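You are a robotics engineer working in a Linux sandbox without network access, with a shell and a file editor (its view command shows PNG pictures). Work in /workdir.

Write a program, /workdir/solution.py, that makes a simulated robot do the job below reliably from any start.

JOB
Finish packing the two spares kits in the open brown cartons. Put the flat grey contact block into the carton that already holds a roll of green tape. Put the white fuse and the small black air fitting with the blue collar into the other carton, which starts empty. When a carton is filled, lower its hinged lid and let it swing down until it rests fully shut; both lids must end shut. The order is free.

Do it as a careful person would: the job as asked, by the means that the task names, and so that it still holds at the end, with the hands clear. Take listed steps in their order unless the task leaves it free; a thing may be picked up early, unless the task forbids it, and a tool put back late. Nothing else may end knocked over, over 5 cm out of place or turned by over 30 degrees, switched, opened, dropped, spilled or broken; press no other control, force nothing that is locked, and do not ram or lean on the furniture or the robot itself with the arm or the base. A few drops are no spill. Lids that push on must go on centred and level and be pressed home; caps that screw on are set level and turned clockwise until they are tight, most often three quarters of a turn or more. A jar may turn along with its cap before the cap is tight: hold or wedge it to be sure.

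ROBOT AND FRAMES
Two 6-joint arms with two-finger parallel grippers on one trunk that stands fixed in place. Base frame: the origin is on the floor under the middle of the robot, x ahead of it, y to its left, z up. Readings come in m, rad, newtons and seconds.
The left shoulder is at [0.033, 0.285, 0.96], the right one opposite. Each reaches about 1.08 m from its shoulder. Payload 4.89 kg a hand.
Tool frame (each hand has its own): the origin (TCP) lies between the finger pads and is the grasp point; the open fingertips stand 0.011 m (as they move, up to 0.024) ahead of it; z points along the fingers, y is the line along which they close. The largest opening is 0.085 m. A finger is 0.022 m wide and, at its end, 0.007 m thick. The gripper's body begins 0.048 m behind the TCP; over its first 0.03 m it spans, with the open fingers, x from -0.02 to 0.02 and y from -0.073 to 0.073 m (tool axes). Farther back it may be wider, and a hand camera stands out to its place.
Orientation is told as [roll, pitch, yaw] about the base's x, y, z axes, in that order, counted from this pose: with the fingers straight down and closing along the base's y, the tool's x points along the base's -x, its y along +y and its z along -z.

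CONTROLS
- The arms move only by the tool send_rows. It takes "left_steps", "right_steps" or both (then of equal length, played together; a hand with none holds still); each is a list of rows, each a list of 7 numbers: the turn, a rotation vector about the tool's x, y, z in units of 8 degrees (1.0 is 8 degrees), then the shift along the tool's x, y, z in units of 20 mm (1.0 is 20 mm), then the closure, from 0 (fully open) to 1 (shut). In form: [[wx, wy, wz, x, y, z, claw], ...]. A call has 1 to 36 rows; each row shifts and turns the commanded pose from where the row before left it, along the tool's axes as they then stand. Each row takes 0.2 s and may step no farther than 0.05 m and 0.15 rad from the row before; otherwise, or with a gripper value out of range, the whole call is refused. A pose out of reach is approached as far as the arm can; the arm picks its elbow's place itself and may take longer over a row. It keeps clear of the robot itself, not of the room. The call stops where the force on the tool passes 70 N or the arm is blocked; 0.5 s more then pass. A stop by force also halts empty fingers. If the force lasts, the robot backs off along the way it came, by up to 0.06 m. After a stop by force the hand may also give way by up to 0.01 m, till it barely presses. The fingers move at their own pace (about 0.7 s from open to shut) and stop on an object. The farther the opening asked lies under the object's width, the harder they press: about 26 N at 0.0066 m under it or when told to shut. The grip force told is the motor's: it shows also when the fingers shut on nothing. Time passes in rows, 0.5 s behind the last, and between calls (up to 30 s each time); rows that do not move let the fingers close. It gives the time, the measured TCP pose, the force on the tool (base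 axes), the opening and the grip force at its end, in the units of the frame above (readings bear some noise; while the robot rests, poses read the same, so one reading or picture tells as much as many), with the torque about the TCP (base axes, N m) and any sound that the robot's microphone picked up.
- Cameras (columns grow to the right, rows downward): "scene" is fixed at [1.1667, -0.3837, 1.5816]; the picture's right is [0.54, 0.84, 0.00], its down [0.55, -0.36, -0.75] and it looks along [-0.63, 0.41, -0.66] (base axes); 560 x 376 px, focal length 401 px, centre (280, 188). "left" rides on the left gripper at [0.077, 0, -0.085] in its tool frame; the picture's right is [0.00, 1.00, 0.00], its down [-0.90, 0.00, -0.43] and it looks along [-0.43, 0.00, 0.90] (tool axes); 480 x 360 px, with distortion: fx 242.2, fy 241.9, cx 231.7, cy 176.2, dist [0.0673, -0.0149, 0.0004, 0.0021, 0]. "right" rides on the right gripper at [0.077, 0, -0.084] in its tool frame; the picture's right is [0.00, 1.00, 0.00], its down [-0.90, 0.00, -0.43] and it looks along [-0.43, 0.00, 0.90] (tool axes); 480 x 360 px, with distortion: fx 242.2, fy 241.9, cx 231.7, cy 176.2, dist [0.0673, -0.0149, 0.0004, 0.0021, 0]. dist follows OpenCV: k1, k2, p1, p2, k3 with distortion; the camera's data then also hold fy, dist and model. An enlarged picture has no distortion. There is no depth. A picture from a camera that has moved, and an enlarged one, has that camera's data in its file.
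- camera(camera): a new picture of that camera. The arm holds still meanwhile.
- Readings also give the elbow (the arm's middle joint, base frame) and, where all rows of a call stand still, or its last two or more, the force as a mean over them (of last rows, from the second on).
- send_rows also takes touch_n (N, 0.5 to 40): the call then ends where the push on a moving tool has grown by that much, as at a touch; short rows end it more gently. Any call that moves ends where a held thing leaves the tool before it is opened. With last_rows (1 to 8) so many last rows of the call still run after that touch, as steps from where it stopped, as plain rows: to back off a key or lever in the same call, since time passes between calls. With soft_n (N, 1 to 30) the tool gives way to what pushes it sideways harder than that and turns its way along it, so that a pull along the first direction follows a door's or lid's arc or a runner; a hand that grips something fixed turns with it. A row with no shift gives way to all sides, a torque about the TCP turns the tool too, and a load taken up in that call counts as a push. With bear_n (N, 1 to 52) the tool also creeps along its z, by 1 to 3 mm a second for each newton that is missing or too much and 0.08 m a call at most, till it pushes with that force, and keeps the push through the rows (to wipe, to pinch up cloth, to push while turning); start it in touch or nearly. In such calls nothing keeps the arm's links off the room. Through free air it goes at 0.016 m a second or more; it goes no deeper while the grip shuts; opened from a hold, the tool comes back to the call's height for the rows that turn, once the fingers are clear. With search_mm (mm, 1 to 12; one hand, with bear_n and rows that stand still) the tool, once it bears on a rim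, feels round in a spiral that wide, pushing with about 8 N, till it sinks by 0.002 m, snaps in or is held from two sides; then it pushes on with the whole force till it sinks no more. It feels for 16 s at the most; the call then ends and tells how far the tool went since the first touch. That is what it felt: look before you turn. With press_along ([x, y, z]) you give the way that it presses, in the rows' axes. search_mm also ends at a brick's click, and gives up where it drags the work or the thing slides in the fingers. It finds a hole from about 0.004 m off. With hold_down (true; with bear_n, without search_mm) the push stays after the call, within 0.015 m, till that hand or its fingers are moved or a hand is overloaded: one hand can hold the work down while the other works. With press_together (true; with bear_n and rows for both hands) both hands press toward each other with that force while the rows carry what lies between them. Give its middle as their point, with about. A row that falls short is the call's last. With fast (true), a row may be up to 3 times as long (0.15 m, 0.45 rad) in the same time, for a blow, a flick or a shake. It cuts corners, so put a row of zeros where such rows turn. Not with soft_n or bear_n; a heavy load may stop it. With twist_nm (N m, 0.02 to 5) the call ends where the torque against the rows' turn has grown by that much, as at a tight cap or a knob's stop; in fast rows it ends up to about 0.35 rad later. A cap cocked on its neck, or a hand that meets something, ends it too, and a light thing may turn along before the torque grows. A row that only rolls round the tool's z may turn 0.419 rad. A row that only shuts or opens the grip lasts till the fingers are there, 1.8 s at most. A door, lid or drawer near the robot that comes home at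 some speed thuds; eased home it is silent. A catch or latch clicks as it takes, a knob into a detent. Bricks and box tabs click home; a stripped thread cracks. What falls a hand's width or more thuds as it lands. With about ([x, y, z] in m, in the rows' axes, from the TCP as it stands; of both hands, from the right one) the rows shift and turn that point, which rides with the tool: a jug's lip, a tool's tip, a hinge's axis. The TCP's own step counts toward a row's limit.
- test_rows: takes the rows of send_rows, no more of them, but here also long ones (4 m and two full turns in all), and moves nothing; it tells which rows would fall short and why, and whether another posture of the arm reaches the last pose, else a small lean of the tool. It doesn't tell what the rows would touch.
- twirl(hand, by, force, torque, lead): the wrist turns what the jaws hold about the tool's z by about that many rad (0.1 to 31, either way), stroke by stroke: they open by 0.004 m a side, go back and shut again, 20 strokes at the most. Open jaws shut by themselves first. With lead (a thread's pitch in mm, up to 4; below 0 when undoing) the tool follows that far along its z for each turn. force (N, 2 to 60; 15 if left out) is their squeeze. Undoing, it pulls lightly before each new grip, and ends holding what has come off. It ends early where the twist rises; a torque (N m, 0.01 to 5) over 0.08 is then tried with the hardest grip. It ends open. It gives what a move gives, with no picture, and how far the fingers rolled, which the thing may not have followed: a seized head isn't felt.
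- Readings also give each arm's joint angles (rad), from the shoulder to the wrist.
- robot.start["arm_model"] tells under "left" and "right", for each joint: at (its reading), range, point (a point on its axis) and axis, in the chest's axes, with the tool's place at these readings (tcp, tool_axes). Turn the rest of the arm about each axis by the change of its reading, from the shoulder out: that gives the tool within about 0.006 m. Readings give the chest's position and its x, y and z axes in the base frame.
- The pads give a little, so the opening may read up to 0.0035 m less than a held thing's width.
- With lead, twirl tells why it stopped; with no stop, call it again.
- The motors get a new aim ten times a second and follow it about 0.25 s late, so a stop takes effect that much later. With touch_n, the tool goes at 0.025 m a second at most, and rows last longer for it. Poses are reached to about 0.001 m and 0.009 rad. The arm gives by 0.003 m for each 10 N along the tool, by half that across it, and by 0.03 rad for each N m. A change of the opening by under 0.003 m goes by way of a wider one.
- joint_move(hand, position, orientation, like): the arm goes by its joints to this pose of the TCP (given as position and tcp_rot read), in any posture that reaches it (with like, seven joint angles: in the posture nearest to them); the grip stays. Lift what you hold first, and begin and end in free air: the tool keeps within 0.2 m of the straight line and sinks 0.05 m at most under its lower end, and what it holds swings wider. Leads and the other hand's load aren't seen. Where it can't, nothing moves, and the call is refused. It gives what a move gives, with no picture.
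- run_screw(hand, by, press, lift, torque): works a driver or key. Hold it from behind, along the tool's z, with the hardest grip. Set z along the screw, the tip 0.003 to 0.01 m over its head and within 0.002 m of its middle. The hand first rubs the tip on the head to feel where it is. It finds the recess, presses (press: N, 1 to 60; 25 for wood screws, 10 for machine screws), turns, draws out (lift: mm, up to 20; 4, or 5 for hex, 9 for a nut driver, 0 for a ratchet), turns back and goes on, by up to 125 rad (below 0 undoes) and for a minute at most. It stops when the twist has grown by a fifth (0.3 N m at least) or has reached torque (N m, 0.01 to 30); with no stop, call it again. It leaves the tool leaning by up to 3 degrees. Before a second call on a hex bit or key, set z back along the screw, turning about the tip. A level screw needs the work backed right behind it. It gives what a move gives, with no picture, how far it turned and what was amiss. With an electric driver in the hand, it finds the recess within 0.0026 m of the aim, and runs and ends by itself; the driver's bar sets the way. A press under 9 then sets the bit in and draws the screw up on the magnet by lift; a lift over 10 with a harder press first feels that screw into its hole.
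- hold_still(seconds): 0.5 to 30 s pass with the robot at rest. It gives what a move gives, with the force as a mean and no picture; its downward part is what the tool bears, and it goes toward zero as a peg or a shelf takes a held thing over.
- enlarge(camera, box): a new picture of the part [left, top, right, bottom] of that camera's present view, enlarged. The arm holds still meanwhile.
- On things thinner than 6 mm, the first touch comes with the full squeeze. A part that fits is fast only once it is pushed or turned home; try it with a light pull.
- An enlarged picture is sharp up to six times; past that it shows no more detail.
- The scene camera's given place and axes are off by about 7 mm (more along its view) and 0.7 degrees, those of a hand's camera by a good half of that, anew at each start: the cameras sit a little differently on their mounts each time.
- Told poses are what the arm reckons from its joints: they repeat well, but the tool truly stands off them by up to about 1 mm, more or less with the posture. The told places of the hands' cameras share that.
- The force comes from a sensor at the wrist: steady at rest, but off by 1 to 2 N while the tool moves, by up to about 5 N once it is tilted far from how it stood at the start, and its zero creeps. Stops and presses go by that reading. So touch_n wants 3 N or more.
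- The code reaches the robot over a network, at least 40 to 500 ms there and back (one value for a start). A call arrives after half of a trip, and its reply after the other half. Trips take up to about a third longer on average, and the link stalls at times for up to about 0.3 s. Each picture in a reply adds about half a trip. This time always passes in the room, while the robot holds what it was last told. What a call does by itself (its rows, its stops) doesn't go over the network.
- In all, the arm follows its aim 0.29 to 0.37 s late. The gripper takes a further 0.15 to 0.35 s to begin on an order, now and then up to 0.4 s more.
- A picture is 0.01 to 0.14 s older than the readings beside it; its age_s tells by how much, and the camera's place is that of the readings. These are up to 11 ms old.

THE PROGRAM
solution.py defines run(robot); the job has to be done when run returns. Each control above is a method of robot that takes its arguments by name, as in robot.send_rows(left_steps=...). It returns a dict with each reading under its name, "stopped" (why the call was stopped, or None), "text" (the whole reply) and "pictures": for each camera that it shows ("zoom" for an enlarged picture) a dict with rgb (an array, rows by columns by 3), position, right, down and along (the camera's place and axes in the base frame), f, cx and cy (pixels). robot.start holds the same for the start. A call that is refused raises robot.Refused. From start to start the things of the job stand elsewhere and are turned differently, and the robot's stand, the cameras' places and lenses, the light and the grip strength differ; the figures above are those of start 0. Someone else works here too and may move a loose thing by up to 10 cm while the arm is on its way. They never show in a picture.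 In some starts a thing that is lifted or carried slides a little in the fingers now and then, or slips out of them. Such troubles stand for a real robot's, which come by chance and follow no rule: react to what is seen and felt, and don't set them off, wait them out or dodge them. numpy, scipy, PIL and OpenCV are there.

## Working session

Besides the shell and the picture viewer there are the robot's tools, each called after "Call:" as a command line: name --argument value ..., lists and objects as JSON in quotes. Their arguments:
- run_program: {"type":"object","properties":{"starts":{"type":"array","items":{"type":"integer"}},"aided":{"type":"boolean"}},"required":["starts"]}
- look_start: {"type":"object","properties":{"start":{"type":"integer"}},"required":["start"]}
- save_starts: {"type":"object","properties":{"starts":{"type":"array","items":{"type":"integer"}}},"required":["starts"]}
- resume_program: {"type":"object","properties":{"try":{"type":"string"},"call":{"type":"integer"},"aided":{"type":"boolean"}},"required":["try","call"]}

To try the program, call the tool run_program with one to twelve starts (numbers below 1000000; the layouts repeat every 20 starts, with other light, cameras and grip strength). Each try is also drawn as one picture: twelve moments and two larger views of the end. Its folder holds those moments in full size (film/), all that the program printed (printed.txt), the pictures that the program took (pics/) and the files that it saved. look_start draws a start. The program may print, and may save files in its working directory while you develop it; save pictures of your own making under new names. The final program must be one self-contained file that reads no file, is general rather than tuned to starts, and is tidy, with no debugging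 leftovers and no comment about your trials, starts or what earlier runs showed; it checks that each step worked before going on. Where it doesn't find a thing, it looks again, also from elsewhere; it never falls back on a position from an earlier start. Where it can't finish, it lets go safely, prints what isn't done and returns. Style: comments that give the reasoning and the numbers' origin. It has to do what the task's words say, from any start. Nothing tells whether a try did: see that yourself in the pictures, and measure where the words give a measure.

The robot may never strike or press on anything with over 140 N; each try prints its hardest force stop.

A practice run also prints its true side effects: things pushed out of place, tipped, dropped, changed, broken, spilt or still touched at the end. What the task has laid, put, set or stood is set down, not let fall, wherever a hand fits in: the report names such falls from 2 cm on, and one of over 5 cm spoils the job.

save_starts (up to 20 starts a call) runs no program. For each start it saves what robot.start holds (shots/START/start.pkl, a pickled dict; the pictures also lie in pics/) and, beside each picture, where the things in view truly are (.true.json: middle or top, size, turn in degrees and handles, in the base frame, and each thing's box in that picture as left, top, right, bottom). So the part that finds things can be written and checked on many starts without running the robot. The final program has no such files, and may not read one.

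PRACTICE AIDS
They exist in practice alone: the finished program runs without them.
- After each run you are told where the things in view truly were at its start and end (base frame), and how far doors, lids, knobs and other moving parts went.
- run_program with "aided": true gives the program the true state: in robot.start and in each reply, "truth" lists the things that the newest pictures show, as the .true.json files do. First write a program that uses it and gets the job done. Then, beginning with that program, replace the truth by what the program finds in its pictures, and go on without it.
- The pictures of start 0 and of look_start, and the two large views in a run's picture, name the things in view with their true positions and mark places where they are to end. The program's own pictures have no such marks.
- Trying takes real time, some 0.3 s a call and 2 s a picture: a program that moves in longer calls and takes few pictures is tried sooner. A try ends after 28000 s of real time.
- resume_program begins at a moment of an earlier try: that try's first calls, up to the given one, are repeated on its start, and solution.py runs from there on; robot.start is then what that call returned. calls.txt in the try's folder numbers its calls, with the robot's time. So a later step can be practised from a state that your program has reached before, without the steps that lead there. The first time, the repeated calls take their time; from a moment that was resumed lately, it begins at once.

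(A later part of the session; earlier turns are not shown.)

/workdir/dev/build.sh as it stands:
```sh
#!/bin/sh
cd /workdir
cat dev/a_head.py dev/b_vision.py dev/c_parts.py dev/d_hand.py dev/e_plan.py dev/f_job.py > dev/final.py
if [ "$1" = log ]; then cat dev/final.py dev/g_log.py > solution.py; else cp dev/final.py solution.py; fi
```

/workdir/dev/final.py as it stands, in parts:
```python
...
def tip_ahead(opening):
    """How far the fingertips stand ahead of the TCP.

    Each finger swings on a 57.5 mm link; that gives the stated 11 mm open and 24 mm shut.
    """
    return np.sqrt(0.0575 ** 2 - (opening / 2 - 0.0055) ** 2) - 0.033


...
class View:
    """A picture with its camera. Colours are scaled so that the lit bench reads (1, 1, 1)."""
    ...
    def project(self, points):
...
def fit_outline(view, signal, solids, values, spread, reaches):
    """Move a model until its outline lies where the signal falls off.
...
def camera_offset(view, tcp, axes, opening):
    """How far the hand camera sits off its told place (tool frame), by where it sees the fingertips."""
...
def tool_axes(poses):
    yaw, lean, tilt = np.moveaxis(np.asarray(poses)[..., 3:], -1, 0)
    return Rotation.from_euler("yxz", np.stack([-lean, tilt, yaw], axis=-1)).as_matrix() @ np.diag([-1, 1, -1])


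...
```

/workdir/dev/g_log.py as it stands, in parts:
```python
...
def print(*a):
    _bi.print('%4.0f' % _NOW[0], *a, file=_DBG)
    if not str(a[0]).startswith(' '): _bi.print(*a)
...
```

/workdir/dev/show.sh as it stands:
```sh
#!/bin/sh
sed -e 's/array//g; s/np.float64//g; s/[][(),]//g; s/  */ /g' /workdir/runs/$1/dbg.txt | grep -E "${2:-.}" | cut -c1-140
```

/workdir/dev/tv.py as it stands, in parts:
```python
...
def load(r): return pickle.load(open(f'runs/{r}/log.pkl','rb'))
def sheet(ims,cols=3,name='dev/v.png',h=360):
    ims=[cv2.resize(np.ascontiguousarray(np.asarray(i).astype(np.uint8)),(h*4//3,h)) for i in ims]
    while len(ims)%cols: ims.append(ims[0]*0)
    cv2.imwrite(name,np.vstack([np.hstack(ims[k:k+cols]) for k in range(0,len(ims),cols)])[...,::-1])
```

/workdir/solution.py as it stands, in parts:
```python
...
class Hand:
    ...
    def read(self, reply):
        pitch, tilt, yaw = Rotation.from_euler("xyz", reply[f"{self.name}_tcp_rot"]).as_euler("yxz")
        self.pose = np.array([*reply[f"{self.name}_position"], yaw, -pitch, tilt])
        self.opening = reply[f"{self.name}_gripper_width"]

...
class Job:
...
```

Call:
run_program --starts '[300,301,302,303,304,305,306,307,308,309]'

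```text
start 300: the program ran to its end; ended at 212 s after 98 calls; force stops 0; side effects: none; picture: runs/021_start300/film.png
truly, at the start (base frame, m): contact block middle [0.64, 0.03, 0.808], turned -90.0 degrees; mains coil carton top [0.67, 0.2, 0.803], turned 0.0 degrees; mains coil carton lid middle [0.67, 0.308, 0.955], turned to 110.1 degrees (shut 0.0, open 150.0); fuse middle [0.66, -0.07, 0.807], turned -90.0 degrees; low volt carton top [0.65, -0.25, 0.803], turned 180.0 degrees; air fitting middle [0.74, -0.02, 0.811], turned -90.0 degrees; low volt carton lid middle [0.65, -0.359, 0.955], turned to 110.1 degrees (shut 0.0, open 150.0); carton middle [0.65, -0.25, 0.838], turned 180.0 degrees; run button middle [0.82, -0.195, 0.858], slid to -0.0 (shut 0.0, open 0.004); stop button middle [0.82, -0.242, 0.858], slid to -0.0 (shut 0.0, open 0.004)
truly, at the end (base frame, m): mains coil carton lid middle [0.67, 0.197, 0.878], turned to -0.0 degrees (shut 0.0, open 150.0); fuse middle [0.633, -0.25, 0.81], turned 0.0 degrees; low volt carton top [0.65, -0.25, 0.803], turned 180.0 degrees; air fitting middle [0.681, -0.25, 0.814], turned -90.0 degrees; low volt carton lid middle [0.65, -0.247, 0.878], turned to -0.0 degrees (shut 0.0, open 150.0)
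truly, parts that move: mains coil carton lid turns from 0 (shut) to 150 (open) degrees: 110.1 at the start, -0 to 110.1 on the way, -0 at the end; low volt carton lid turns from 0 (shut) to 150 (open) degrees: 110.1 at the start, -0 to 110.1 on the way, -0 at the end; run button slides from 0 (shut) to 4 (open) mm: -0 at the start, -0 to -0 on the way, -0 at the end; stop button slides from 0 (shut) to 4 (open) mm: -0 at the start, -0 to -0 on the way, -0 at the end; plug wires turns from 0 (shut) to 70 (open) degrees: 0 at the start, 0 to 0 on the way, 0 at the end; motor connector turns from 0 (shut) to 70 (open) degrees: 0 at the start, 0 to 0 on the way, 0 at the end; pick button slides from 0 (shut) to 4 (open) mm: -0 at the start, -0 to -0 on the way, -0 at the end; lower button slides from 0 (shut) to 4 (open) mm: -0 at the start, -0 to -0 on the way, -0 at the end
Both kits are packed and shut.

start 301: the program ran to its end; ended at 197 s after 97 calls; force stops 0; side effects: none; picture: runs/021_start301/film.png
truly, at the start (base frame, m): contact block middle [0.64, 0.08, 0.808], turned -90.0 degrees; mains coil carton top [0.67, 0.25, 0.803], turned 0.0 degrees; mains coil carton lid middle [0.67, 0.358, 0.955], turned to 110.1 degrees (shut 0.0, open 150.0); fuse middle [0.66, -0.02, 0.807], turned -90.0 degrees; low volt carton top [0.65, -0.2, 0.803], turned 180.0 degrees; air fitting middle [0.74, 0.03, 0.811], turned -90.0 degrees; low volt carton lid middle [0.65, -0.309, 0.955], turned to 110.1 degrees (shut 0.0, open 150.0); carton middle [0.65, -0.2, 0.838], turned 180.0 degrees
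truly, at the end (base frame, m): mains coil carton lid middle [0.67, 0.247, 0.878], turned to -0.0 degrees (shut 0.0, open 150.0); fuse middle [0.633, -0.198, 0.81], turned 180.0 degrees; low volt carton top [0.65, -0.2, 0.803], turned 180.0 degrees; air fitting middle [0.681, -0.198, 0.814], turned -91.0 degrees; low volt carton lid middle [0.65, -0.197, 0.878], turned to -0.0 degrees (shut 0.0, open 150.0)
truly, parts that move: mains coil carton lid turns from 0 (shut) to 150 (open) degrees: 110.1 at the start, -0 to 110.1 on the way, -0 at the end; low volt carton lid turns from 0 (shut) to 150 (open) degrees: 110.1 at the start, -0 to 110.1 on the way, -0 at the end; stop button slides from 0 (shut) to 4 (open) mm: -0 at the start, -0 to -0 on the way, -0 at the end; pick button slides from 0 (shut) to 4 (open) mm: -0 at the start, -0 to -0 on the way, -0 at the end; run button slides from 0 (shut) to 4 (open) mm: -0 at the start, -0 to -0 on the way, -0 at the end; lower button slides from 0 (shut) to 4 (open) mm: -0 at the start, -0 to -0 on the way, -0 at the end; belt speed dial turns from -60 (shut) to 60 (open) degrees: 0 at the start, 0 to 0 on the way, 0 at the end; test button slides from 0 (shut) to 4 (open) mm: -0 at the start, -0 to -0 on the way, -0 at the end
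Both kits are packed and shut.

start 302: the program ran to its end; ended at 224 s after 105 calls; force stops 0; side effects: none; picture: runs/021_start302/film.png
truly, at the start (base frame, m): contact block middle [0.54, -0.02, 0.808], turned -90.0 degrees; mains coil carton top [0.57, 0.15, 0.803], turned 0.0 degrees; mains coil carton lid middle [0.57, 0.259, 0.955], turned to 110.1 degrees (shut 0.0, open 150.0); fuse middle [0.56, -0.12, 0.807], turned -90.0 degrees; low volt carton top [0.55, -0.3, 0.803], turned -180.0 degrees; air fitting middle [0.64, -0.07, 0.811], turned -90.0 degrees; low volt carton lid middle [0.55, -0.409, 0.955], turned to 110.1 degrees (shut 0.0, open 150.0); carton middle [0.55, -0.3, 0.838], turned -180.0 degrees; pick button middle [0.72, -0.339, 0.858], slid to -0.0 (shut 0.0, open 0.004); lower button middle [0.72, -0.386, 0.858], slid to -0.0 (shut 0.0, open 0.004); stop button middle [0.72, -0.292, 0.858], slid to -0.0 (shut 0.0, open 0.004); test button middle [0.72, -0.433, 0.858], slid to -0.0 (shut 0.0, open 0.004); run button middle [0.72, -0.245, 0.858], slid to -0.0 (shut 0.0, open 0.004); mark button middle [0.72, -0.48, 0.858], slid to -0.0 (shut 0.0, open 0.004); carton middle [0.57, 0.15, 0.838], turned 0.0 degrees; jaw switch middle [0.77, -0.374, 0.861], turned to -45.0 degrees (shut -45.0, open 45.0)
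truly, at the end (base frame, m): mains coil carton lid middle [0.57, 0.147, 0.878], turned to -0.0 degrees (shut 0.0, open 150.0); fuse middle [0.53, -0.297, 0.81], turned -180.0 degrees; low volt carton top [0.55, -0.3, 0.803], turned 180.0 degrees; air fitting middle [0.581, -0.297, 0.814], turned -74.0 degrees; low volt carton lid middle [0.55, -0.297, 0.878], turned to -0.0 degrees (shut 0.0, open 150.0); worn jaw pad middle [0.52, 0.39, 0.802], turned -90.0 degrees; carton middle [0.55, -0.3, 0.838], turned 180.0 degrees; ink pad middle [0.497, 0.618, 0.808], turned -90.0 degrees
truly, parts that move: mains coil carton lid turns from 0 (shut) to 150 (open) degrees: 110.1 at the start, -0 to 110.1 on the way, -0 at the end; low volt carton lid turns from 0 (shut) to 150 (open) degrees: 110.1 at the start, -0 to 110.1 on the way, -0 at the end; pick button slides from 0 (shut) to 4 (open) mm: -0 at the start, -0 to -0 on the way, -0 at the end; lower button slides from 0 (shut) to 4 (open) mm: -0 at the start, -0 to -0 on the way, -0 at the end; stop button slides from 0 (shut) to 4 (open) mm: -0 at the start, -0 to -0 on the way, -0 at the end; test button slides from 0 (shut) to 4 (open) mm: -0 at the start, -0 to -0 on the way, -0 at the end; run button slides from 0 (shut) to 4 (open) mm: -0 at the start, -0 to -0 on the way, -0 at the end; mark button slides from 0 (shut) to 4 (open) mm: -0 at the start, -0 to -0 on the way, -0 at the end
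The air fitting: it no longer lies where it did.
Both kits are packed and shut.

start 303: the program ran to its end; ended at 251 s after 111 calls; force stops 0; side effects: none; picture: runs/021_start303/film.png
truly, at the start (base frame, m): contact block middle [0.64, -0.02, 0.808], turned -90.0 degrees; mains coil carton top [0.67, 0.15, 0.803], turned 0.0 degrees; mains coil carton lid middle [0.67, 0.258, 0.955], turned to 110.1 degrees (shut 0.0, open 150.0); fuse middle [0.66, -0.12, 0.807], turned -90.0 degrees; low volt carton top [0.65, -0.3, 0.803], turned 180.0 degrees; air fitting middle [0.74, -0.07, 0.811], turned -90.0 degrees; low volt carton lid middle [0.65, -0.409, 0.955], turned to 110.1 degrees (shut 0.0, open 150.0); carton middle [0.67, 0.15, 0.838], turned 0.0 degrees; insulating tape middle [0.67, 0.15, 0.812], turned -90.0 degrees; worn jaw pad middle [0.62, 0.39, 0.802], turned -90.0 degrees
truly, at the end (base frame, m): mains coil carton lid middle [0.67, 0.147, 0.878], turned to -0.0 degrees (shut 0.0, open 150.0); fuse middle [0.631, -0.3, 0.81], turned -180.0 degrees; low volt carton top [0.65, -0.3, 0.803], turned 180.0 degrees; air fitting middle [0.691, -0.286, 0.811], turned 15.0 degrees; low volt carton lid middle [0.65, -0.297, 0.878], turned to -0.0 degrees (shut 0.0, open 150.0)
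truly, parts that move: mains coil carton lid turns from 0 (shut) to 150 (open) degrees: 110.1 at the start, -0 to 110.1 on the way, -0 at the end; low volt carton lid turns from 0 (shut) to 150 (open) degrees: 110.1 at the start, -0 to 110.1 on the way, -0 at the end; stop button slides from 0 (shut) to 4 (open) mm: -0 at the start, -0 to -0 on the way, -0 at the end; pick button slides from 0 (shut) to 4 (open) mm: -0 at the start, -0 to -0 on the way, -0 at the end; run button slides from 0 (shut) to 4 (open) mm: -0 at the start, -0 to -0 on the way, -0 at the end; lower button slides from 0 (shut) to 4 (open) mm: -0 at the start, -0 to -0 on the way, -0 at the end; belt speed dial turns from -60 (shut) to 60 (open) degrees: 0 at the start, 0 to 0 on the way, 0 at the end; test button slides from 0 (shut) to 4 (open) mm: -0 at the start, -0 to -0 on the way, -0 at the end
The air fitting: it slipped out of the fingers.
The fuse: it slipped out of the fingers.
Both kits are packed and shut.

start 304: the program ran to its end; ended at 205 s after 98 calls; force stops 0; side effects: none; picture: runs/021_start304/film.png
truly, at the start (base frame, m): contact block middle [0.69, -0.02, 0.808], turned -90.0 degrees; mains coil carton top [0.72, 0.15, 0.803], turned 0.0 degrees; mains coil carton lid middle [0.72, 0.258, 0.955], turned to 110.1 degrees (shut 0.0, open 150.0); fuse middle [0.71, -0.12, 0.807], turned -90.0 degrees; low volt carton top [0.7, -0.3, 0.803], turned 180.0 degrees; air fitting middle [0.79, -0.07, 0.811], turned -90.0 degrees; low volt carton lid middle [0.7, -0.409, 0.955], turned to 110.1 degrees (shut 0.0, open 150.0); carton middle [0.7, -0.3, 0.838], turned 180.0 degrees; carton middle [0.72, 0.15, 0.838], turned 0.0 degrees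; insulating tape middle [0.72, 0.15, 0.812], turned -90.0 degrees
truly, at the end (base frame, m): mains coil carton lid middle [0.72, 0.147, 0.878], turned to -0.0 degrees (shut 0.0, open 150.0); fuse middle [0.683, -0.298, 0.81], turned 0.0 degrees; low volt carton top [0.7, -0.3, 0.803], turned 180.0 degrees; air fitting middle [0.731, -0.299, 0.814], turned -89.0 degrees; low volt carton lid middle [0.7, -0.297, 0.878], turned to -0.0 degrees (shut 0.0, open 150.0)
truly, parts that move: mains coil carton lid turns from 0 (shut) to 150 (open) degrees: 110.1 at the start, -0 to 110.1 on the way, -0 at the end; low volt carton lid turns from 0 (shut) to 150 (open) degrees: 110.1 at the start, -0 to 110.1 on the way, -0 at the end; pick button slides from 0 (shut) to 4 (open) mm: -0 at the start, -0 to -0 on the way, -0 at the end; stop button slides from 0 (shut) to 4 (open) mm: -0 at the start, -0 to -0 on the way, -0 at the end; lower button slides from 0 (shut) to 4 (open) mm: -0 at the start, -0 to -0 on the way, -0 at the end; run button slides from 0 (shut) to 4 (open) mm: -0 at the start, -0 to -0 on the way, -0 at the end; test button slides from 0 (shut) to 4 (open) mm: -0 at the start, -0 to -0 on the way, -0 at the end; belt speed dial turns from -60 (shut) to 60 (open) degrees: 0 at the start, 0 to 0 on the way, 0 at the end
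Both kits are packed and shut.

start 305: the program ran to its end; ended at 196 s after 98 calls; force stops 0; side effects: none; picture: runs/021_start305/film.png
truly, at the start (base frame, m): contact block middle [0.59, 0.13, 0.808], turned -90.0 degrees; mains coil carton top [0.62, 0.3, 0.803], turned 0.0 degrees; mains coil carton lid middle [0.62, 0.408, 0.955], turned to 110.1 degrees (shut 0.0, open 150.0); fuse middle [0.61, 0.03, 0.807], turned -90.0 degrees; low volt carton top [0.6, -0.15, 0.803], turned 180.0 degrees; air fitting middle [0.69, 0.08, 0.811], turned -90.0 degrees; low volt carton lid middle [0.6, -0.259, 0.955], turned to 110.1 degrees (shut 0.0, open 150.0); carton middle [0.6, -0.15, 0.838], turned 180.0 degrees; carton middle [0.62, 0.3, 0.838], turned 0.0 degrees; insulating tape middle [0.62, 0.3, 0.812], turned -90.0 degrees
truly, at the end (base frame, m): mains coil carton lid middle [0.62, 0.297, 0.878], turned to -0.0 degrees (shut 0.0, open 150.0); fuse middle [0.589, -0.149, 0.81], turned 0.0 degrees; low volt carton top [0.6, -0.15, 0.803], turned 180.0 degrees; air fitting middle [0.63, -0.149, 0.814], turned -89.0 degrees; low volt carton lid middle [0.6, -0.147, 0.878], turned to -0.0 degrees (shut 0.0, open 150.0); worn jaw pad middle [0.57, 0.54, 0.802], turned -90.0 degrees
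truly, parts that move: mains coil carton lid turns from 0 (shut) to 150 (open) degrees: 110.1 at the start, -0 to 110.1 on the way, -0 at the end; low volt carton lid turns from 0 (shut) to 150 (open) degrees: 110.1 at the start, -0 to 110.1 on the way, -0 at the end; stop button slides from 0 (shut) to 4 (open) mm: -0 at the start, -0 to -0 on the way, -0 at the end; pick button slides from 0 (shut) to 4 (open) mm: -0 at the start, -0 to -0 on the way, -0 at the end; run button slides from 0 (shut) to 4 (open) mm: -0 at the start, -0 to -0 on the way, -0 at the end; lower button slides from 0 (shut) to 4 (open) mm: -0 at the start, -0 to -0 on the way, -0 at the end; test button slides from 0 (shut) to 4 (open) mm: -0 at the start, -0 to -0 on the way, -0 at the end; belt speed dial turns from -60 (shut) to 60 (open) degrees: 0 at the start, 0 to 0 on the way, 0 at the end
Both kits are packed and shut.

start 306: the program ran to its end; ended at 212 s after 98 calls; force stops 0; side effects: none; picture: runs/021_start306/film.png
truly, at the start (base frame, m): contact block middle [0.54, -0.02, 0.808], turned -90.0 degrees; mains coil carton top [0.57, 0.15, 0.803], turned 0.0 degrees; mains coil carton lid middle [0.57, 0.259, 0.955], turned to 110.1 degrees (shut 0.0, open 150.0); fuse middle [0.56, -0.12, 0.807], turned -90.0 degrees; low volt carton top [0.55, -0.3, 0.803], turned -180.0 degrees; air fitting middle [0.64, -0.07, 0.811], turned -90.0 degrees; low volt carton lid middle [0.55, -0.409, 0.955], turned to 110.1 degrees (shut 0.0, open 150.0); carton middle [0.57, 0.15, 0.838], turned 0.0 degrees; insulating tape middle [0.57, 0.15, 0.812], turned -90.0 degrees; front clamp jaw middle [0.783, 0.471, 1.114], slid to -0.0 (shut -0.002, open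 0.006); carton middle [0.55, -0.3, 0.838], turned -180.0 degrees; lift head middle [0.827, 0.465, 1.189], slid to -0.0 (shut 0.0, open 0.094); contactor middle [0.844, 0.442, 1.072], turned -90.0 degrees; worn jaw pad middle [0.52, 0.39, 0.802], turned -90.0 degrees; stop button middle [0.72, -0.292, 0.858], slid to -0.0 (shut 0.0, open 0.004); run button middle [0.72, -0.245, 0.858], slid to -0.0 (shut 0.0, open 0.004)
truly, at the end (base frame, m): mains coil carton lid middle [0.57, 0.147, 0.878], turned to -0.0 degrees (shut 0.0, open 150.0); fuse middle [0.532, -0.301, 0.81], turned -1.0 degrees; low volt carton top [0.55, -0.3, 0.803], turned 180.0 degrees; air fitting middle [0.582, -0.3, 0.814], turned -90.0 degrees; low volt carton lid middle [0.55, -0.297, 0.878], turned to -0.0 degrees (shut 0.0, open 150.0); worn jaw pad middle [0.52, 0.39, 0.802], turned -90.0 degrees; carton middle [0.55, -0.3, 0.838], turned 180.0 degrees; ink pad middle [0.497, 0.618, 0.808], turned -90.0 degrees
truly, parts that move: mains coil carton lid turns from 0 (shut) to 150 (open) degrees: 110.1 at the start, -0 to 110.1 on the way, -0 at the end; low volt carton lid turns from 0 (shut) to 150 (open) degrees: 110.1 at the start, -0 to 110.1 on the way, -0 at the end; front clamp jaw slides from -2 (shut) to 6 (open) mm: -0 at the start, -0 to -0 on the way, -0 at the end; lift head slides from 0 (shut) to 94 (open) mm: -0 at the start, -0 to -0 on the way, -0 at the end; stop button slides from 0 (shut) to 4 (open) mm: -0 at the start, -0 to -0 on the way, -0 at the end; run button slides from 0 (shut) to 4 (open) mm: -0 at the start, -0 to -0 on the way, -0 at the end; motor connector turns from 0 (shut) to 70 (open) degrees: 0 at the start, 0 to 0 on the way, 0 at the end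; rear clamp jaw slides from -2 (shut) to 6 (open) mm: -0 at the start, -0 to -0 on the way, -0 at the end
Both kits are packed and shut.

start 307: the program ran to its end; ended at 581 s after 239 calls; force stops 0; side effects: none; picture: runs/021_start307/film.png
truly, at the start (base frame, m): contact block middle [0.69, 0.13, 0.808], turned -90.0 degrees; mains coil carton top [0.72, 0.3, 0.803], turned 0.0 degrees; mains coil carton lid middle [0.72, 0.409, 0.955], turned to 110.1 degrees (shut 0.0, open 150.0); fuse middle [0.71, 0.03, 0.807], turned -90.0 degrees; low volt carton top [0.7, -0.15, 0.803], turned -180.0 degrees; air fitting middle [0.79, 0.08, 0.811], turned -90.0 degrees; low volt carton lid middle [0.7, -0.259, 0.955], turned to 110.1 degrees (shut 0.0, open 150.0); carton middle [0.7, -0.15, 0.838], turned -180.0 degrees
truly, at the end (base frame, m): contact block middle [0.69, 0.13, 0.808], turned -90.0 degrees; mains coil carton top [0.72, 0.3, 0.803], turned 0.0 degrees; mains coil carton lid middle [0.72, 0.409, 0.955], turned to 110.1 degrees (shut 0.0, open 150.0); fuse middle [0.71, 0.03, 0.807], turned -90.0 degrees; low volt carton top [0.7, -0.15, 0.803], turned -180.0 degrees; air fitting middle [0.79, 0.08, 0.811], turned -90.0 degrees; low volt carton lid middle [0.7, -0.259, 0.955], turned to 110.1 degrees (shut 0.0, open 150.0)
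truly, parts that move: mains coil carton lid turns from 0 (shut) to 150 (open) degrees: 110.1 at the start, 110.1 to 110.1 on the way, 110.1 at the end; low volt carton lid turns from 0 (shut) to 150 (open) degrees: 110.1 at the start, 110.1 to 110.1 on the way, 110.1 at the end; stop button slides from 0 (shut) to 4 (open) mm: -0 at the start, -0 to -0 on the way, -0 at the end; pick button slides from 0 (shut) to 4 (open) mm: -0 at the start, -0 to -0 on the way, -0 at the end; run button slides from 0 (shut) to 4 (open) mm: -0 at the start, -0 to -0 on the way, -0 at the end; lower button slides from 0 (shut) to 4 (open) mm: -0 at the start, -0 to -0 on the way, -0 at the end; belt speed dial turns from -60 (shut) to 60 (open) degrees: 0 at the start, 0 to 0 on the way, 0 at the end; test button slides from 0 (shut) to 4 (open) mm: -0 at the start, -0 to -0 on the way, -0 at the end
The contact block: a finger came down on something.
The contact block: a finger came down on something.
The contact block: it no longer lies where it did.
The contact block: it no longer lies where it did.
The contact block: it no longer lies where it did.
The contact block: a finger came down on something.
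The contact block: a finger came down on something.
The contact block: a finger came down on something.
The contact block: a finger came down on something.
The contact block: a finger came down on something.
The air fitting: a finger came down on something.
The air fitting: a finger came down on something.
The air fitting: a finger came down on something.
The air fitting: a finger came down on something.
The air fitting: a finger came down on something.
The air fitting: a finger came down on something.
The air fitting: a finger came down on something.
The air fitting: a finger came down on something.
The air fitting: a finger came down on something.
The air fitting: a finger came down on something.
The fuse: a finger came down on something.
The fuse: a finger came down on something.
The fuse: a finger came down on something.
The fuse: a finger came down on something.
The fuse: a finger came down on something.
The fuse: a finger came down on something.
The fuse: a finger came down on something.
The fuse: a finger came down on something.
The fuse: a finger came down on something.
The fuse: a finger came down on something.
Not done: the contact block is not in the carton with the tape; the lid of the carton with the tape is not shut; the air fitting is not in the carton without tape; the fuse is not in the carton without tape; the lid of the carton without tape is not shut.

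start 308: the program ran to its end; ended at 189 s after 97 calls; force stops 0; side effects: none; picture: runs/021_start308/film.png
truly, at the start (base frame, m): contact block middle [0.59, 0.08, 0.808], turned -90.0 degrees; mains coil carton top [0.62, 0.25, 0.803], turned 0.0 degrees; mains coil carton lid middle [0.62, 0.358, 0.955], turned to 110.1 degrees (shut 0.0, open 150.0); fuse middle [0.61, -0.02, 0.807], turned -90.0 degrees; low volt carton top [0.6, -0.2, 0.803], turned 180.0 degrees; air fitting middle [0.69, 0.03, 0.811], turned -90.0 degrees; low volt carton lid middle [0.6, -0.309, 0.955], turned to 110.1 degrees (shut 0.0, open 150.0); carton middle [0.6, -0.2, 0.838], turned 180.0 degrees; pick button middle [0.77, -0.239, 0.858], slid to -0.0 (shut 0.0, open 0.004); lower button middle [0.77, -0.286, 0.858], slid to -0.0 (shut 0.0, open 0.004); stop button middle [0.77, -0.192, 0.858], slid to -0.0 (shut 0.0, open 0.004); carton middle [0.62, 0.25, 0.838], turned 0.0 degrees; test button middle [0.77, -0.333, 0.858], slid to -0.0 (shut 0.0, open 0.004); run button middle [0.77, -0.145, 0.858], slid to -0.0 (shut 0.0, open 0.004); insulating tape middle [0.62, 0.25, 0.812], turned -90.0 degrees; mark button middle [0.77, -0.38, 0.858], slid to -0.0 (shut 0.0, open 0.004)
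truly, at the end (base frame, m): mains coil carton lid middle [0.62, 0.247, 0.878], turned to -0.0 degrees (shut 0.0, open 150.0); fuse middle [0.581, -0.199, 0.81], turned 0.0 degrees; low volt carton top [0.6, -0.2, 0.803], turned 180.0 degrees; air fitting middle [0.633, -0.199, 0.814], turned -92.0 degrees; low volt carton lid middle [0.6, -0.197, 0.878], turned to -0.0 degrees (shut 0.0, open 150.0); worn jaw pad middle [0.57, 0.49, 0.802], turned -90.0 degrees
truly, parts that move: mains coil carton lid turns from 0 (shut) to 150 (open) degrees: 110.1 at the start, -0 to 110.1 on the way, -0 at the end; low volt carton lid turns from 0 (shut) to 150 (open) degrees: 110.1 at the start, -0 to 110.1 on the way, -0 at the end; pick button slides from 0 (shut) to 4 (open) mm: -0 at the start, -0 to -0 on the way, -0 at the end; lower button slides from 0 (shut) to 4 (open) mm: -0 at the start, -0 to -0 on the way, -0 at the end; stop button slides from 0 (shut) to 4 (open) mm: -0 at the start, -0 to -0 on the way, -0 at the end; test button slides from 0 (shut) to 4 (open) mm: -0 at the start, -0 to -0 on the way, -0 at the end; run button slides from 0 (shut) to 4 (open) mm: -0 at the start, -0 to -0 on the way, -0 at the end; mark button slides from 0 (shut) to 4 (open) mm: -0 at the start, -0 to -0 on the way, -0 at the end
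Both kits are packed and shut.

start 309: the program ran to its end; ended at 198 s after 97 calls; force stops 0; side effects: none; picture: runs/021_start309/film.png
truly, at the start (base frame, m): contact block middle [0.74, -0.07, 0.808], turned -90.0 degrees; mains coil carton top [0.77, 0.1, 0.803], turned 0.0 degrees; mains coil carton lid middle [0.77, 0.208, 0.955], turned to 110.1 degrees (shut 0.0, open 150.0); fuse middle [0.76, -0.17, 0.807], turned -90.0 degrees; low volt carton top [0.75, -0.35, 0.803], turned 180.0 degrees; air fitting middle [0.84, -0.12, 0.811], turned -90.0 degrees; low volt carton lid middle [0.75, -0.459, 0.955], turned to 110.1 degrees (shut 0.0, open 150.0); carton middle [0.75, -0.35, 0.838], turned 180.0 degrees
truly, at the end (base frame, m): mains coil carton lid middle [0.77, 0.097, 0.878], turned to -0.0 degrees (shut 0.0, open 150.0); fuse middle [0.73, -0.35, 0.81], turned -179.0 degrees; low volt carton top [0.75, -0.35, 0.803], turned 180.0 degrees; air fitting middle [0.779, -0.349, 0.814], turned -89.0 degrees; low volt carton lid middle [0.75, -0.347, 0.878], turned to -0.0 degrees (shut 0.0, open 150.0)
truly, parts that move: mains coil carton lid turns from 0 (shut) to 150 (open) degrees: 110.1 at the start, -0 to 110.1 on the way, -0 at the end; low volt carton lid turns from 0 (shut) to 150 (open) degrees: 110.1 at the start, -0 to 110.1 on the way, -0 at the end; stop button slides from 0 (shut) to 4 (open) mm: -0 at the start, -0 to -0 on the way, -0 at the end; pick button slides from 0 (shut) to 4 (open) mm: -0 at the start, -0 to -0 on the way, -0 at the end; run button slides from 0 (shut) to 4 (open) mm: -0 at the start, -0 to -0 on the way, -0 at the end; lower button slides from 0 (shut) to 4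 (open) mm: -0 at the start, -0 to -0 on the way, -0 at the end; test button slides from 0 (shut) to 4 (open) mm: -0 at the start, -0 to -0 on the way, -0 at the end; belt speed dial turns from -60 (shut) to 60 (open) degrees: 0 at the start, 0 to 0 on the way, 0 at the end
Both kits are packed and shut.
```

```bash
cd /workdir; cp solution.py dev/good_021.py; head -30 runs/021_start307/calls.txt | cut -c1-220; cat > dev/t21.py <<'EOF'
exec(open('dev/tv.py').read())
from PIL import Image
def pic(r,n):
    j=json.load(open(f'runs/{r}/pics/{n}.json'));j['rgb']=np.array(Image.open(f'runs/{r}/pics/{n}.png').convert('RGB'));return j
if __name__=='__main__':
    r='021_start307';import os
    N=[f[:-4] for f in sorted(os.listdir(f'runs/{r}/pics')) if f.endswith('.png')][:9];print(N)
    sheet([np.array(Image.open(f'runs/{r}/pics/{n}.png').convert('RGB')) for n in N])
EOF
python dev/t21.py; dev/build.sh log; cat >> solution.py <<'EOF'
Job.pack = lambda self, kit, name: print('BENCH', self.bench, [(h.lens_offset * 1e3, h.lens_share) for h in self.hands])
EOF
```

```text
1 2.8 s send_rows
2 5.0 s send_rows
3 5.1 s camera
4 5.9 s enlarge
5 9.0 s send_rows
6 11.8 s send_rows
7 12.0 s camera
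8 12.5 s enlarge
9 14.5 s send_rows
10 14.7 s enlarge
11 18.4 s send_rows
12 18.5 s enlarge
13 21.1 s send_rows
14 24.5 s send_rows
15 24.6 s camera
16 25.7 s send_rows
17 28.4 s send_rows
18 29.8 s send_rows
19 31.5 s send_rows
20 34.1 s send_rows
21 34.2 s enlarge
22 38.6 s send_rows
23 41.9 s send_rows
24 42.9 s send_rows
25 45.9 s send_rows
26 47.7 s send_rows
27 50.2 s send_rows
28 50.4 s enlarge
29 54.8 s send_rows
30 58.1 s send_rows
['000_left', '000_right', '000_scene', '003_right', '005_zoom', '009_left', '010_zoom', '012_zoom', '015_zoom']
```

Call:
run_program --starts '[307]' --aided true

```text
start 307: the program ran to its end; ended at 16 s after 10 calls; force stops 0; side effects: none; picture: runs/022_start307/film.png
truly, at the start (base frame, m): contact block middle [0.69, 0.13, 0.808], turned -90.0 degrees; mains coil carton top [0.72, 0.3, 0.803], turned 0.0 degrees; mains coil carton lid middle [0.72, 0.409, 0.955], turned to 110.1 degrees (shut 0.0, open 150.0); fuse middle [0.71, 0.03, 0.807], turned -90.0 degrees; low volt carton top [0.7, -0.15, 0.803], turned -180.0 degrees; air fitting middle [0.79, 0.08, 0.811], turned -90.0 degrees; low volt carton lid middle [0.7, -0.259, 0.955], turned to 110.1 degrees (shut 0.0, open 150.0); carton middle [0.7, -0.15, 0.838], turned -180.0 degrees
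truly, at the end (base frame, m): contact block middle [0.69, 0.13, 0.808], turned -90.0 degrees; mains coil carton top [0.72, 0.3, 0.803], turned 0.0 degrees; mains coil carton lid middle [0.72, 0.409, 0.955], turned to 110.1 degrees (shut 0.0, open 150.0); fuse middle [0.71, 0.03, 0.807], turned -90.0 degrees; low volt carton top [0.7, -0.15, 0.803], turned -180.0 degrees; air fitting middle [0.79, 0.08, 0.811], turned -90.0 degrees; low volt carton lid middle [0.7, -0.259, 0.955], turned to 110.1 degrees (shut 0.0, open 150.0)
truly, parts that move: mains coil carton lid turns from 0 (shut) to 150 (open) degrees: 110.1 at the start, 110.1 to 110.1 on the way, 110.1 at the end; low volt carton lid turns from 0 (shut) to 150 (open) degrees: 110.1 at the start, 110.1 to 110.1 on the way, 110.1 at the end; stop button slides from 0 (shut) to 4 (open) mm: -0 at the start, -0 to -0 on the way, -0 at the end; pick button slides from 0 (shut) to 4 (open) mm: -0 at the start, -0 to -0 on the way, -0 at the end; run button slides from 0 (shut) to 4 (open) mm: -0 at the start, -0 to -0 on the way, -0 at the end; lower button slides from 0 (shut) to 4 (open) mm: -0 at the start, -0 to -0 on the way, -0 at the end; belt speed dial turns from -60 (shut) to 60 (open) degrees: 0 at the start, 0 to 0 on the way, 0 at the end; test button slides from 0 (shut) to 4 (open) mm: -0 at the start, -0 to -0 on the way, -0 at the end
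BENCH 0.7921646900591577 [(array([ 0.3, -2.7, -0.9]), np.float64(0.6071428571428571)), (array([0., 0., 0.]), 0.25)]
BENCH 0.7921646900591577 [(array([ 0.3, -2.7, -0.9]), np.float64(0.6071428571428571)), (array([0., 0., 0.]), 0.25)]
BENCH 0.7921646900591577 [(array([ 0.3, -2.7, -0.9]), np.float64(0.6071428571428571)), (array([0., 0., 0.]), 0.25)]
Not done: the contact block is not in the carton with the tape; the lid of the carton with the tape is not shut; the air fitting is not in the carton without tape; the fuse is not in the carton without tape; the lid of the carton without tape is not shut.
time 16.4
```

View /workdir/dev/v.png

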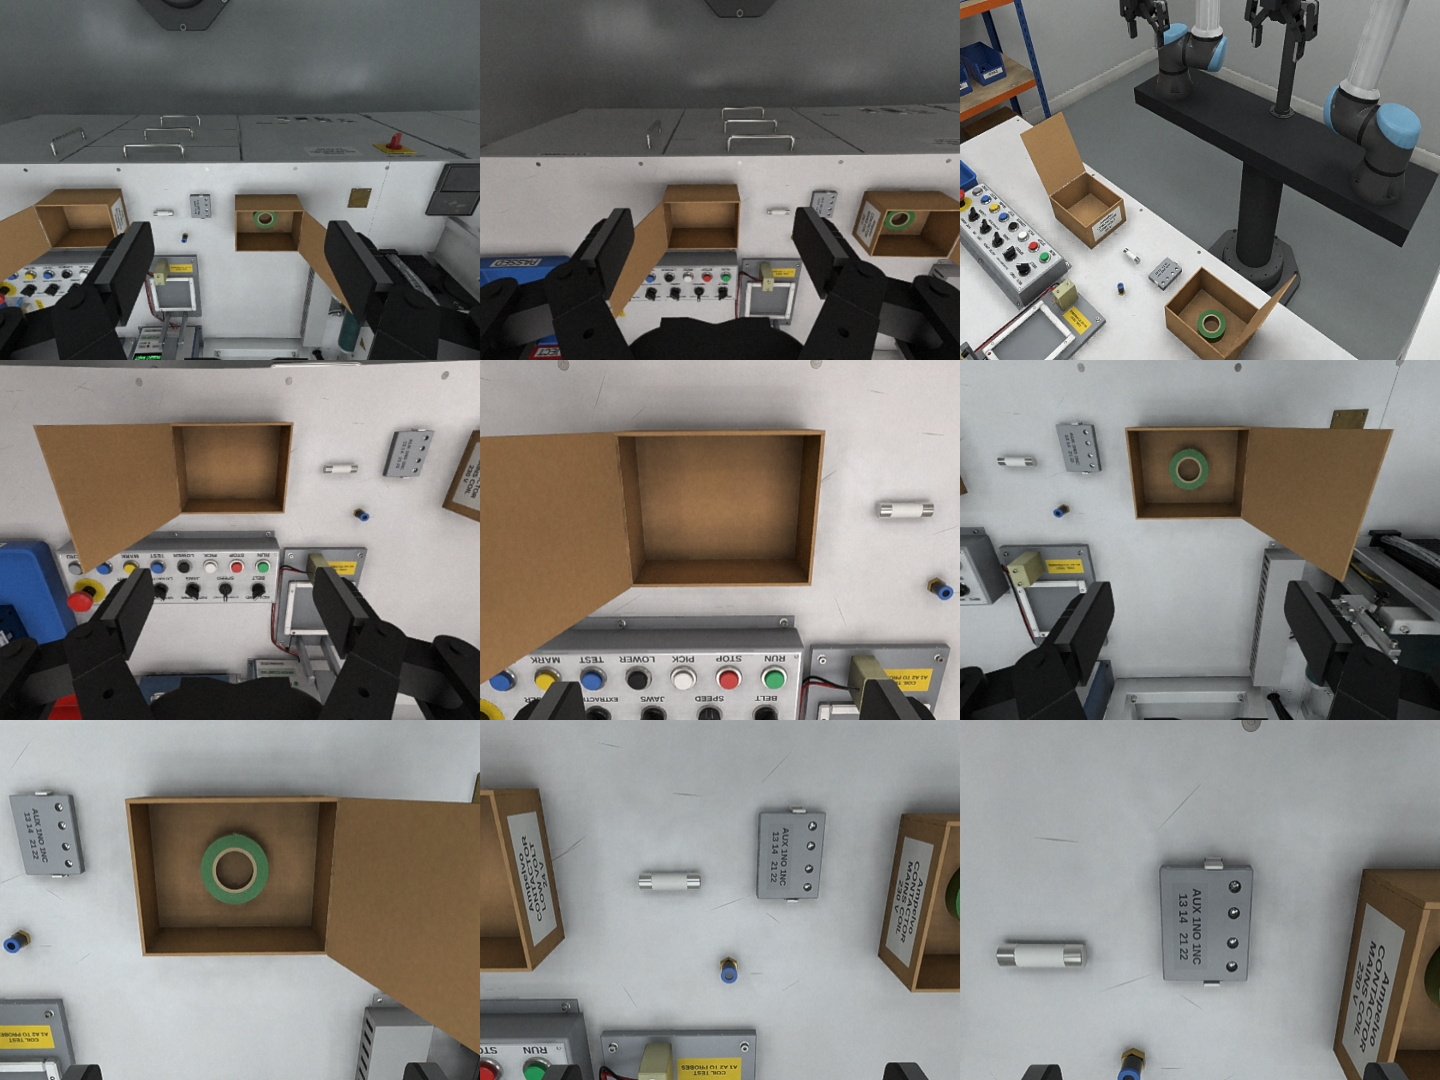

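```bash
cd /workdir; dev/show.sh 022_start307; cat > /tmp/c1.py <<'EOF'
exec(open('dev/tv.py').read())
L=load('022_start307')
for l in L:
    if l['pic'].get('dist') is None: continue
    v=View(l['pic']);ax=tool_axes(l['pose'])
    print(l['arm'],camera_offset(v,l['pose'][:3],ax,l['w'])[0]*1e3,camera_offset(v,l['pose'][:3],ax,l['w'])[1], (v.origin-l['pose'][:3])@ax*1e3, v.focal,v.centre, v.axes@ax)
    pad = np.array([[side * x, l['w'] / 2 + y, tip_ahead(l['w']) - z] for side in (-1, 1) for y in (0, 0.0065) for x, z in ((0.011, 0.020), (0.011, 0.004), (0.007, 0))])
    tips=lambda o:[l['pose'][:3] + (pad * [1, s, 1] - o) @ ax.T for s in (-1, 1)]
    dark = -np.clip(v.rgb.mean(axis=2), 0.3, 1.0)
    for g in itertools.product((-.008,0,.008),(0,),(-.012,0,.012)):
        o,s=fit_outline(v,dark,tips,g,[.003]*3,(14,10,6,3,3));print('  ',g,o*1e3,round(s,2))
    if l['arm']=='right':
        im=np.array(l['pic']['rgb']).copy()
        for c in tips(np.zeros(3)): cv2.polylines(im,[cv2.convexHull(v.project(c).round().astype(np.int32))],True,(255,0,0),1)
        sheet([im],1,h=720)
EOF
python /tmp/c1.py
```

```text
 5 #0 carton 702.3 -149.6 784.5 180.5 109.5 1.0
 12 #2 carton 720.6 298.7 799.9 360.4 109.8 0.98
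 12 BENCH 0.7921646900591577 0.3 -2.7 -0.9 0.6071428571428571 0. 0. 0. 0.25
 12 BENCH 0.7921646900591577 0.3 -2.7 -0.9 0.6071428571428571 0. 0. 0. 0.25
 12 BENCH 0.7921646900591577 0.3 -2.7 -0.9 0.6071428571428571 0. 0. 0. 0.25
 16 Not done: the contact block is not in the carton with the tape; the lid of the carton with the tape is not shut; the air fitting is not 
 16 time 16.4
right [  3.08  -0.85 -17.45] 0.5510204081632653 [ 74.26  -0.1  -78.45] [242.2 241.9] [231.2 175.7] [[-0.    1.    0.  ]
 [-0.9  -0.   -0.43]
 [-0.43 -0.    0.9 ]]
   (-0.008, 0, -0.012) [  3.09  -0.85 -17.45] 0.55
   (-0.008, 0, 0) [  3.08  -0.85 -17.46] 0.55
   (-0.008, 0, 0.012) [  3.06  -0.84 -17.16] 0.55
   (0, 0, -0.012) [  3.09  -0.85 -17.45] 0.55
   (0, 0, 0) [  3.08  -0.85 -17.45] 0.55
   (0, 0, 0.012) [  3.25  -0.88 -15.77] 0.44
   (0.008, 0, -0.012) [  3.08  -0.85 -17.45] 0.55
   (0.008, 0, 0) [  3.06  -0.84 -17.16] 0.55
   (0.008, 0, 0.012) [ 0.21 -2.34 -5.4 ] 0.22
left [ 0.27 -2.7  -0.92] 0.6071428571428571 [ 77.97  -1.4  -84.65] [242.2 241.9] [231.2 175.7] [[ 0.    1.   -0.  ]
 [-0.9  -0.   -0.43]
 [-0.43  0.    0.9 ]]
   (-0.008, 0, -0.012) [-10.81  -1.29 -12.8 ] 0.08
   (-0.008, 0, 0) [ 0.27 -2.7  -0.92] 0.61
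   (-0.008, 0, 0.012) [ 0.27 -2.7  -0.92] 0.61
   (0, 0, -0.012) [ 0.27 -2.7  -0.92] 0.61
   (0, 0, 0) [ 0.27 -2.7  -0.92] 0.61
   (0, 0, 0.012) [ 0.27 -2.7  -0.92] 0.61
   (0.008, 0, -0.012) [ 0.27 -2.7  -0.92] 0.61
   (0.008, 0, 0) [ 0.27 -2.7  -0.92] 0.61
   (0.008, 0, 0.012) [ 0.9  -2.52 16.29] 0.26
```

View /workdir/dev/v.png

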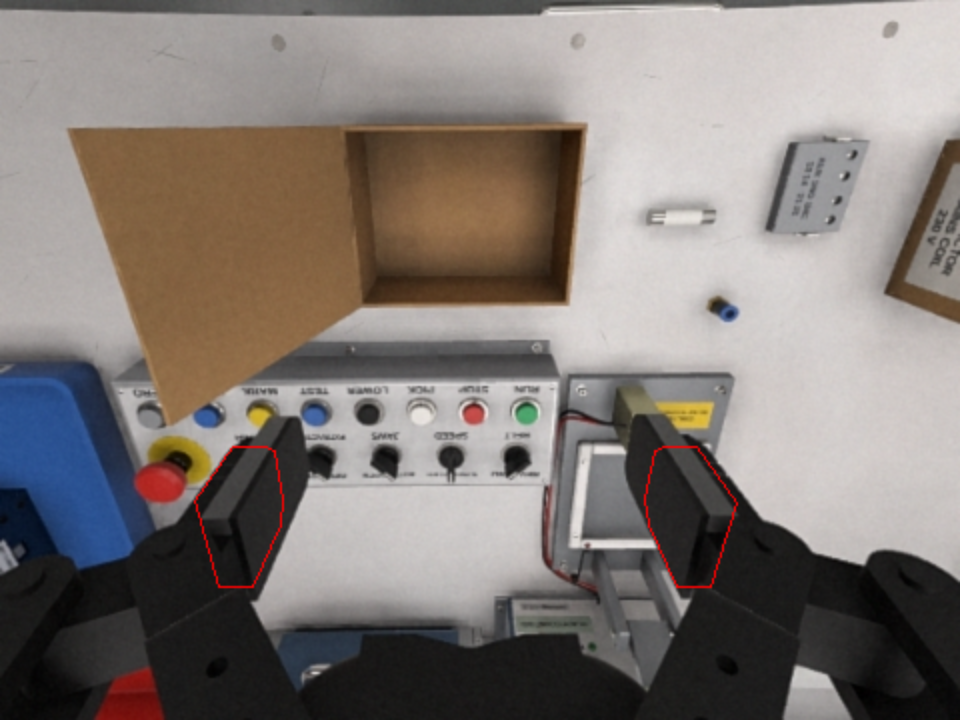

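Call:
save_starts --starts '[1000,1001,1002,1003,1004,1005,1006,1007,1008,1009,1010,1011,1012,1013,1014,1015,1016,1017,1018,1019]'

```text
shots/1000: start.pkl, pics/000_scene.true.json, pics/000_right.true.json, pics/000_left.true.json
shots/1001: start.pkl, pics/000_scene.true.json, pics/000_right.true.json, pics/000_left.true.json
shots/1002: start.pkl, pics/000_scene.true.json, pics/000_right.true.json, pics/000_left.true.json
shots/1003: start.pkl, pics/000_scene.true.json, pics/000_right.true.json, pics/000_left.true.json
shots/1004: start.pkl, pics/000_scene.true.json, pics/000_right.true.json, pics/000_left.true.json
shots/1005: start.pkl, pics/000_scene.true.json, pics/000_right.true.json, pics/000_left.true.json
shots/1006: start.pkl, pics/000_scene.true.json, pics/000_right.true.json, pics/000_left.true.json
shots/1007: start.pkl, pics/000_scene.true.json, pics/000_right.true.json, pics/000_left.true.json
shots/1008: start.pkl, pics/000_scene.true.json, pics/000_right.true.json, pics/000_left.true.json
shots/1009: start.pkl, pics/000_scene.true.json, pics/000_right.true.json, pics/000_left.true.json
shots/1010: start.pkl, pics/000_scene.true.json, pics/000_right.true.json, pics/000_left.true.json
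shots/1011: start.pkl, pics/000_scene.true.json, pics/000_right.true.json, pics/000_left.true.json
shots/1012: start.pkl, pics/000_scene.true.json, pics/000_right.true.json, pics/000_left.true.json
shots/1013: start.pkl, pics/000_scene.true.json, pics/000_right.true.json, pics/000_left.true.json
shots/1014: start.pkl, pics/000_scene.true.json, pics/000_right.true.json, pics/000_left.true.json
shots/1015: start.pkl, pics/000_scene.true.json, pics/000_right.true.json, pics/000_left.true.json
shots/1016: start.pkl, pics/000_scene.true.json, pics/000_right.true.json, pics/000_left.true.json
shots/1017: start.pkl, pics/000_scene.true.json, pics/000_right.true.json, pics/000_left.true.json
shots/1018: start.pkl, pics/000_scene.true.json, pics/000_right.true.json, pics/000_left.true.json
shots/1019: start.pkl, pics/000_scene.true.json, pics/000_right.true.json, pics/000_left.true.json
```

Call:
save_starts --starts '[1020,1021,1022,1023,1024,1025,1026,1027,1028,1029,1030,1031,1032,1033,1034,1035,1036,1037,1038,1039]'

```text
shots/1020: start.pkl, pics/000_scene.true.json, pics/000_right.true.json, pics/000_left.true.json
shots/1021: start.pkl, pics/000_scene.true.json, pics/000_right.true.json, pics/000_left.true.json
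shots/1022: start.pkl, pics/000_scene.true.json, pics/000_right.true.json, pics/000_left.true.json
shots/1023: start.pkl, pics/000_scene.true.json, pics/000_right.true.json, pics/000_left.true.json
shots/1024: start.pkl, pics/000_scene.true.json, pics/000_right.true.json, pics/000_left.true.json
shots/1025: start.pkl, pics/000_scene.true.json, pics/000_right.true.json, pics/000_left.true.json
shots/1026: start.pkl, pics/000_scene.true.json, pics/000_right.true.json, pics/000_left.true.json
shots/1027: start.pkl, pics/000_scene.true.json, pics/000_right.true.json, pics/000_left.true.json
shots/1028: start.pkl, pics/000_scene.true.json, pics/000_right.true.json, pics/000_left.true.json
shots/1029: start.pkl, pics/000_scene.true.json, pics/000_right.true.json, pics/000_left.true.json
shots/1030: start.pkl, pics/000_scene.true.json, pics/000_right.true.json, pics/000_left.true.json
shots/1031: start.pkl, pics/000_scene.true.json, pics/000_right.true.json, pics/000_left.true.json
shots/1032: start.pkl, pics/000_scene.true.json, pics/000_right.true.json, pics/000_left.true.json
shots/1033: start.pkl, pics/000_scene.true.json, pics/000_right.true.json, pics/000_left.true.json
shots/1034: start.pkl, pics/000_scene.true.json, pics/000_right.true.json, pics/000_left.true.json
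shots/1035: start.pkl, pics/000_scene.true.json, pics/000_right.true.json, pics/000_left.true.json
shots/1036: start.pkl, pics/000_scene.true.json, pics/000_right.true.json, pics/000_left.true.json
shots/1037: start.pkl, pics/000_scene.true.json, pics/000_right.true.json, pics/000_left.true.json
shots/1038: start.pkl, pics/000_scene.true.json, pics/000_right.true.json, pics/000_left.true.json
shots/1039: start.pkl, pics/000_scene.true.json, pics/000_right.true.json, pics/000_left.true.json
```

Call:
save_starts --starts '[1040,1041,1042,1043,1044,1045,1046,1047,1048,1049,1050,1051,1052,1053,1054,1055,1056,1057,1058,1059]'

```text
shots/1040: start.pkl, pics/000_scene.true.json, pics/000_right.true.json, pics/000_left.true.json
shots/1041: start.pkl, pics/000_scene.true.json, pics/000_right.true.json, pics/000_left.true.json
shots/1042: start.pkl, pics/000_scene.true.json, pics/000_right.true.json, pics/000_left.true.json
shots/1043: start.pkl, pics/000_scene.true.json, pics/000_right.true.json, pics/000_left.true.json
shots/1044: start.pkl, pics/000_scene.true.json, pics/000_right.true.json, pics/000_left.true.json
shots/1045: start.pkl, pics/000_scene.true.json, pics/000_right.true.json, pics/000_left.true.json
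shots/1046: start.pkl, pics/000_scene.true.json, pics/000_right.true.json, pics/000_left.true.json
shots/1047: start.pkl, pics/000_scene.true.json, pics/000_right.true.json, pics/000_left.true.json
shots/1048: start.pkl, pics/000_scene.true.json, pics/000_right.true.json, pics/000_left.true.json
shots/1049: start.pkl, pics/000_scene.true.json, pics/000_right.true.json, pics/000_left.true.json
shots/1050: start.pkl, pics/000_scene.true.json, pics/000_right.true.json, pics/000_left.true.json
shots/1051: start.pkl, pics/000_scene.true.json, pics/000_right.true.json, pics/000_left.true.json
shots/1052: start.pkl, pics/000_scene.true.json, pics/000_right.true.json, pics/000_left.true.json
shots/1053: start.pkl, pics/000_scene.true.json, pics/000_right.true.json, pics/000_left.true.json
shots/1054: start.pkl, pics/000_scene.true.json, pics/000_right.true.json, pics/000_left.true.json
shots/1055: start.pkl, pics/000_scene.true.json, pics/000_right.true.json, pics/000_left.true.json
shots/1056: start.pkl, pics/000_scene.true.json, pics/000_right.true.json, pics/000_left.true.json
shots/1057: start.pkl, pics/000_scene.true.json, pics/000_right.true.json, pics/000_left.true.json
shots/1058: start.pkl, pics/000_scene.true.json, pics/000_right.true.json, pics/000_left.true.json
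shots/1059: start.pkl, pics/000_scene.true.json, pics/000_right.true.json, pics/000_left.true.json
```

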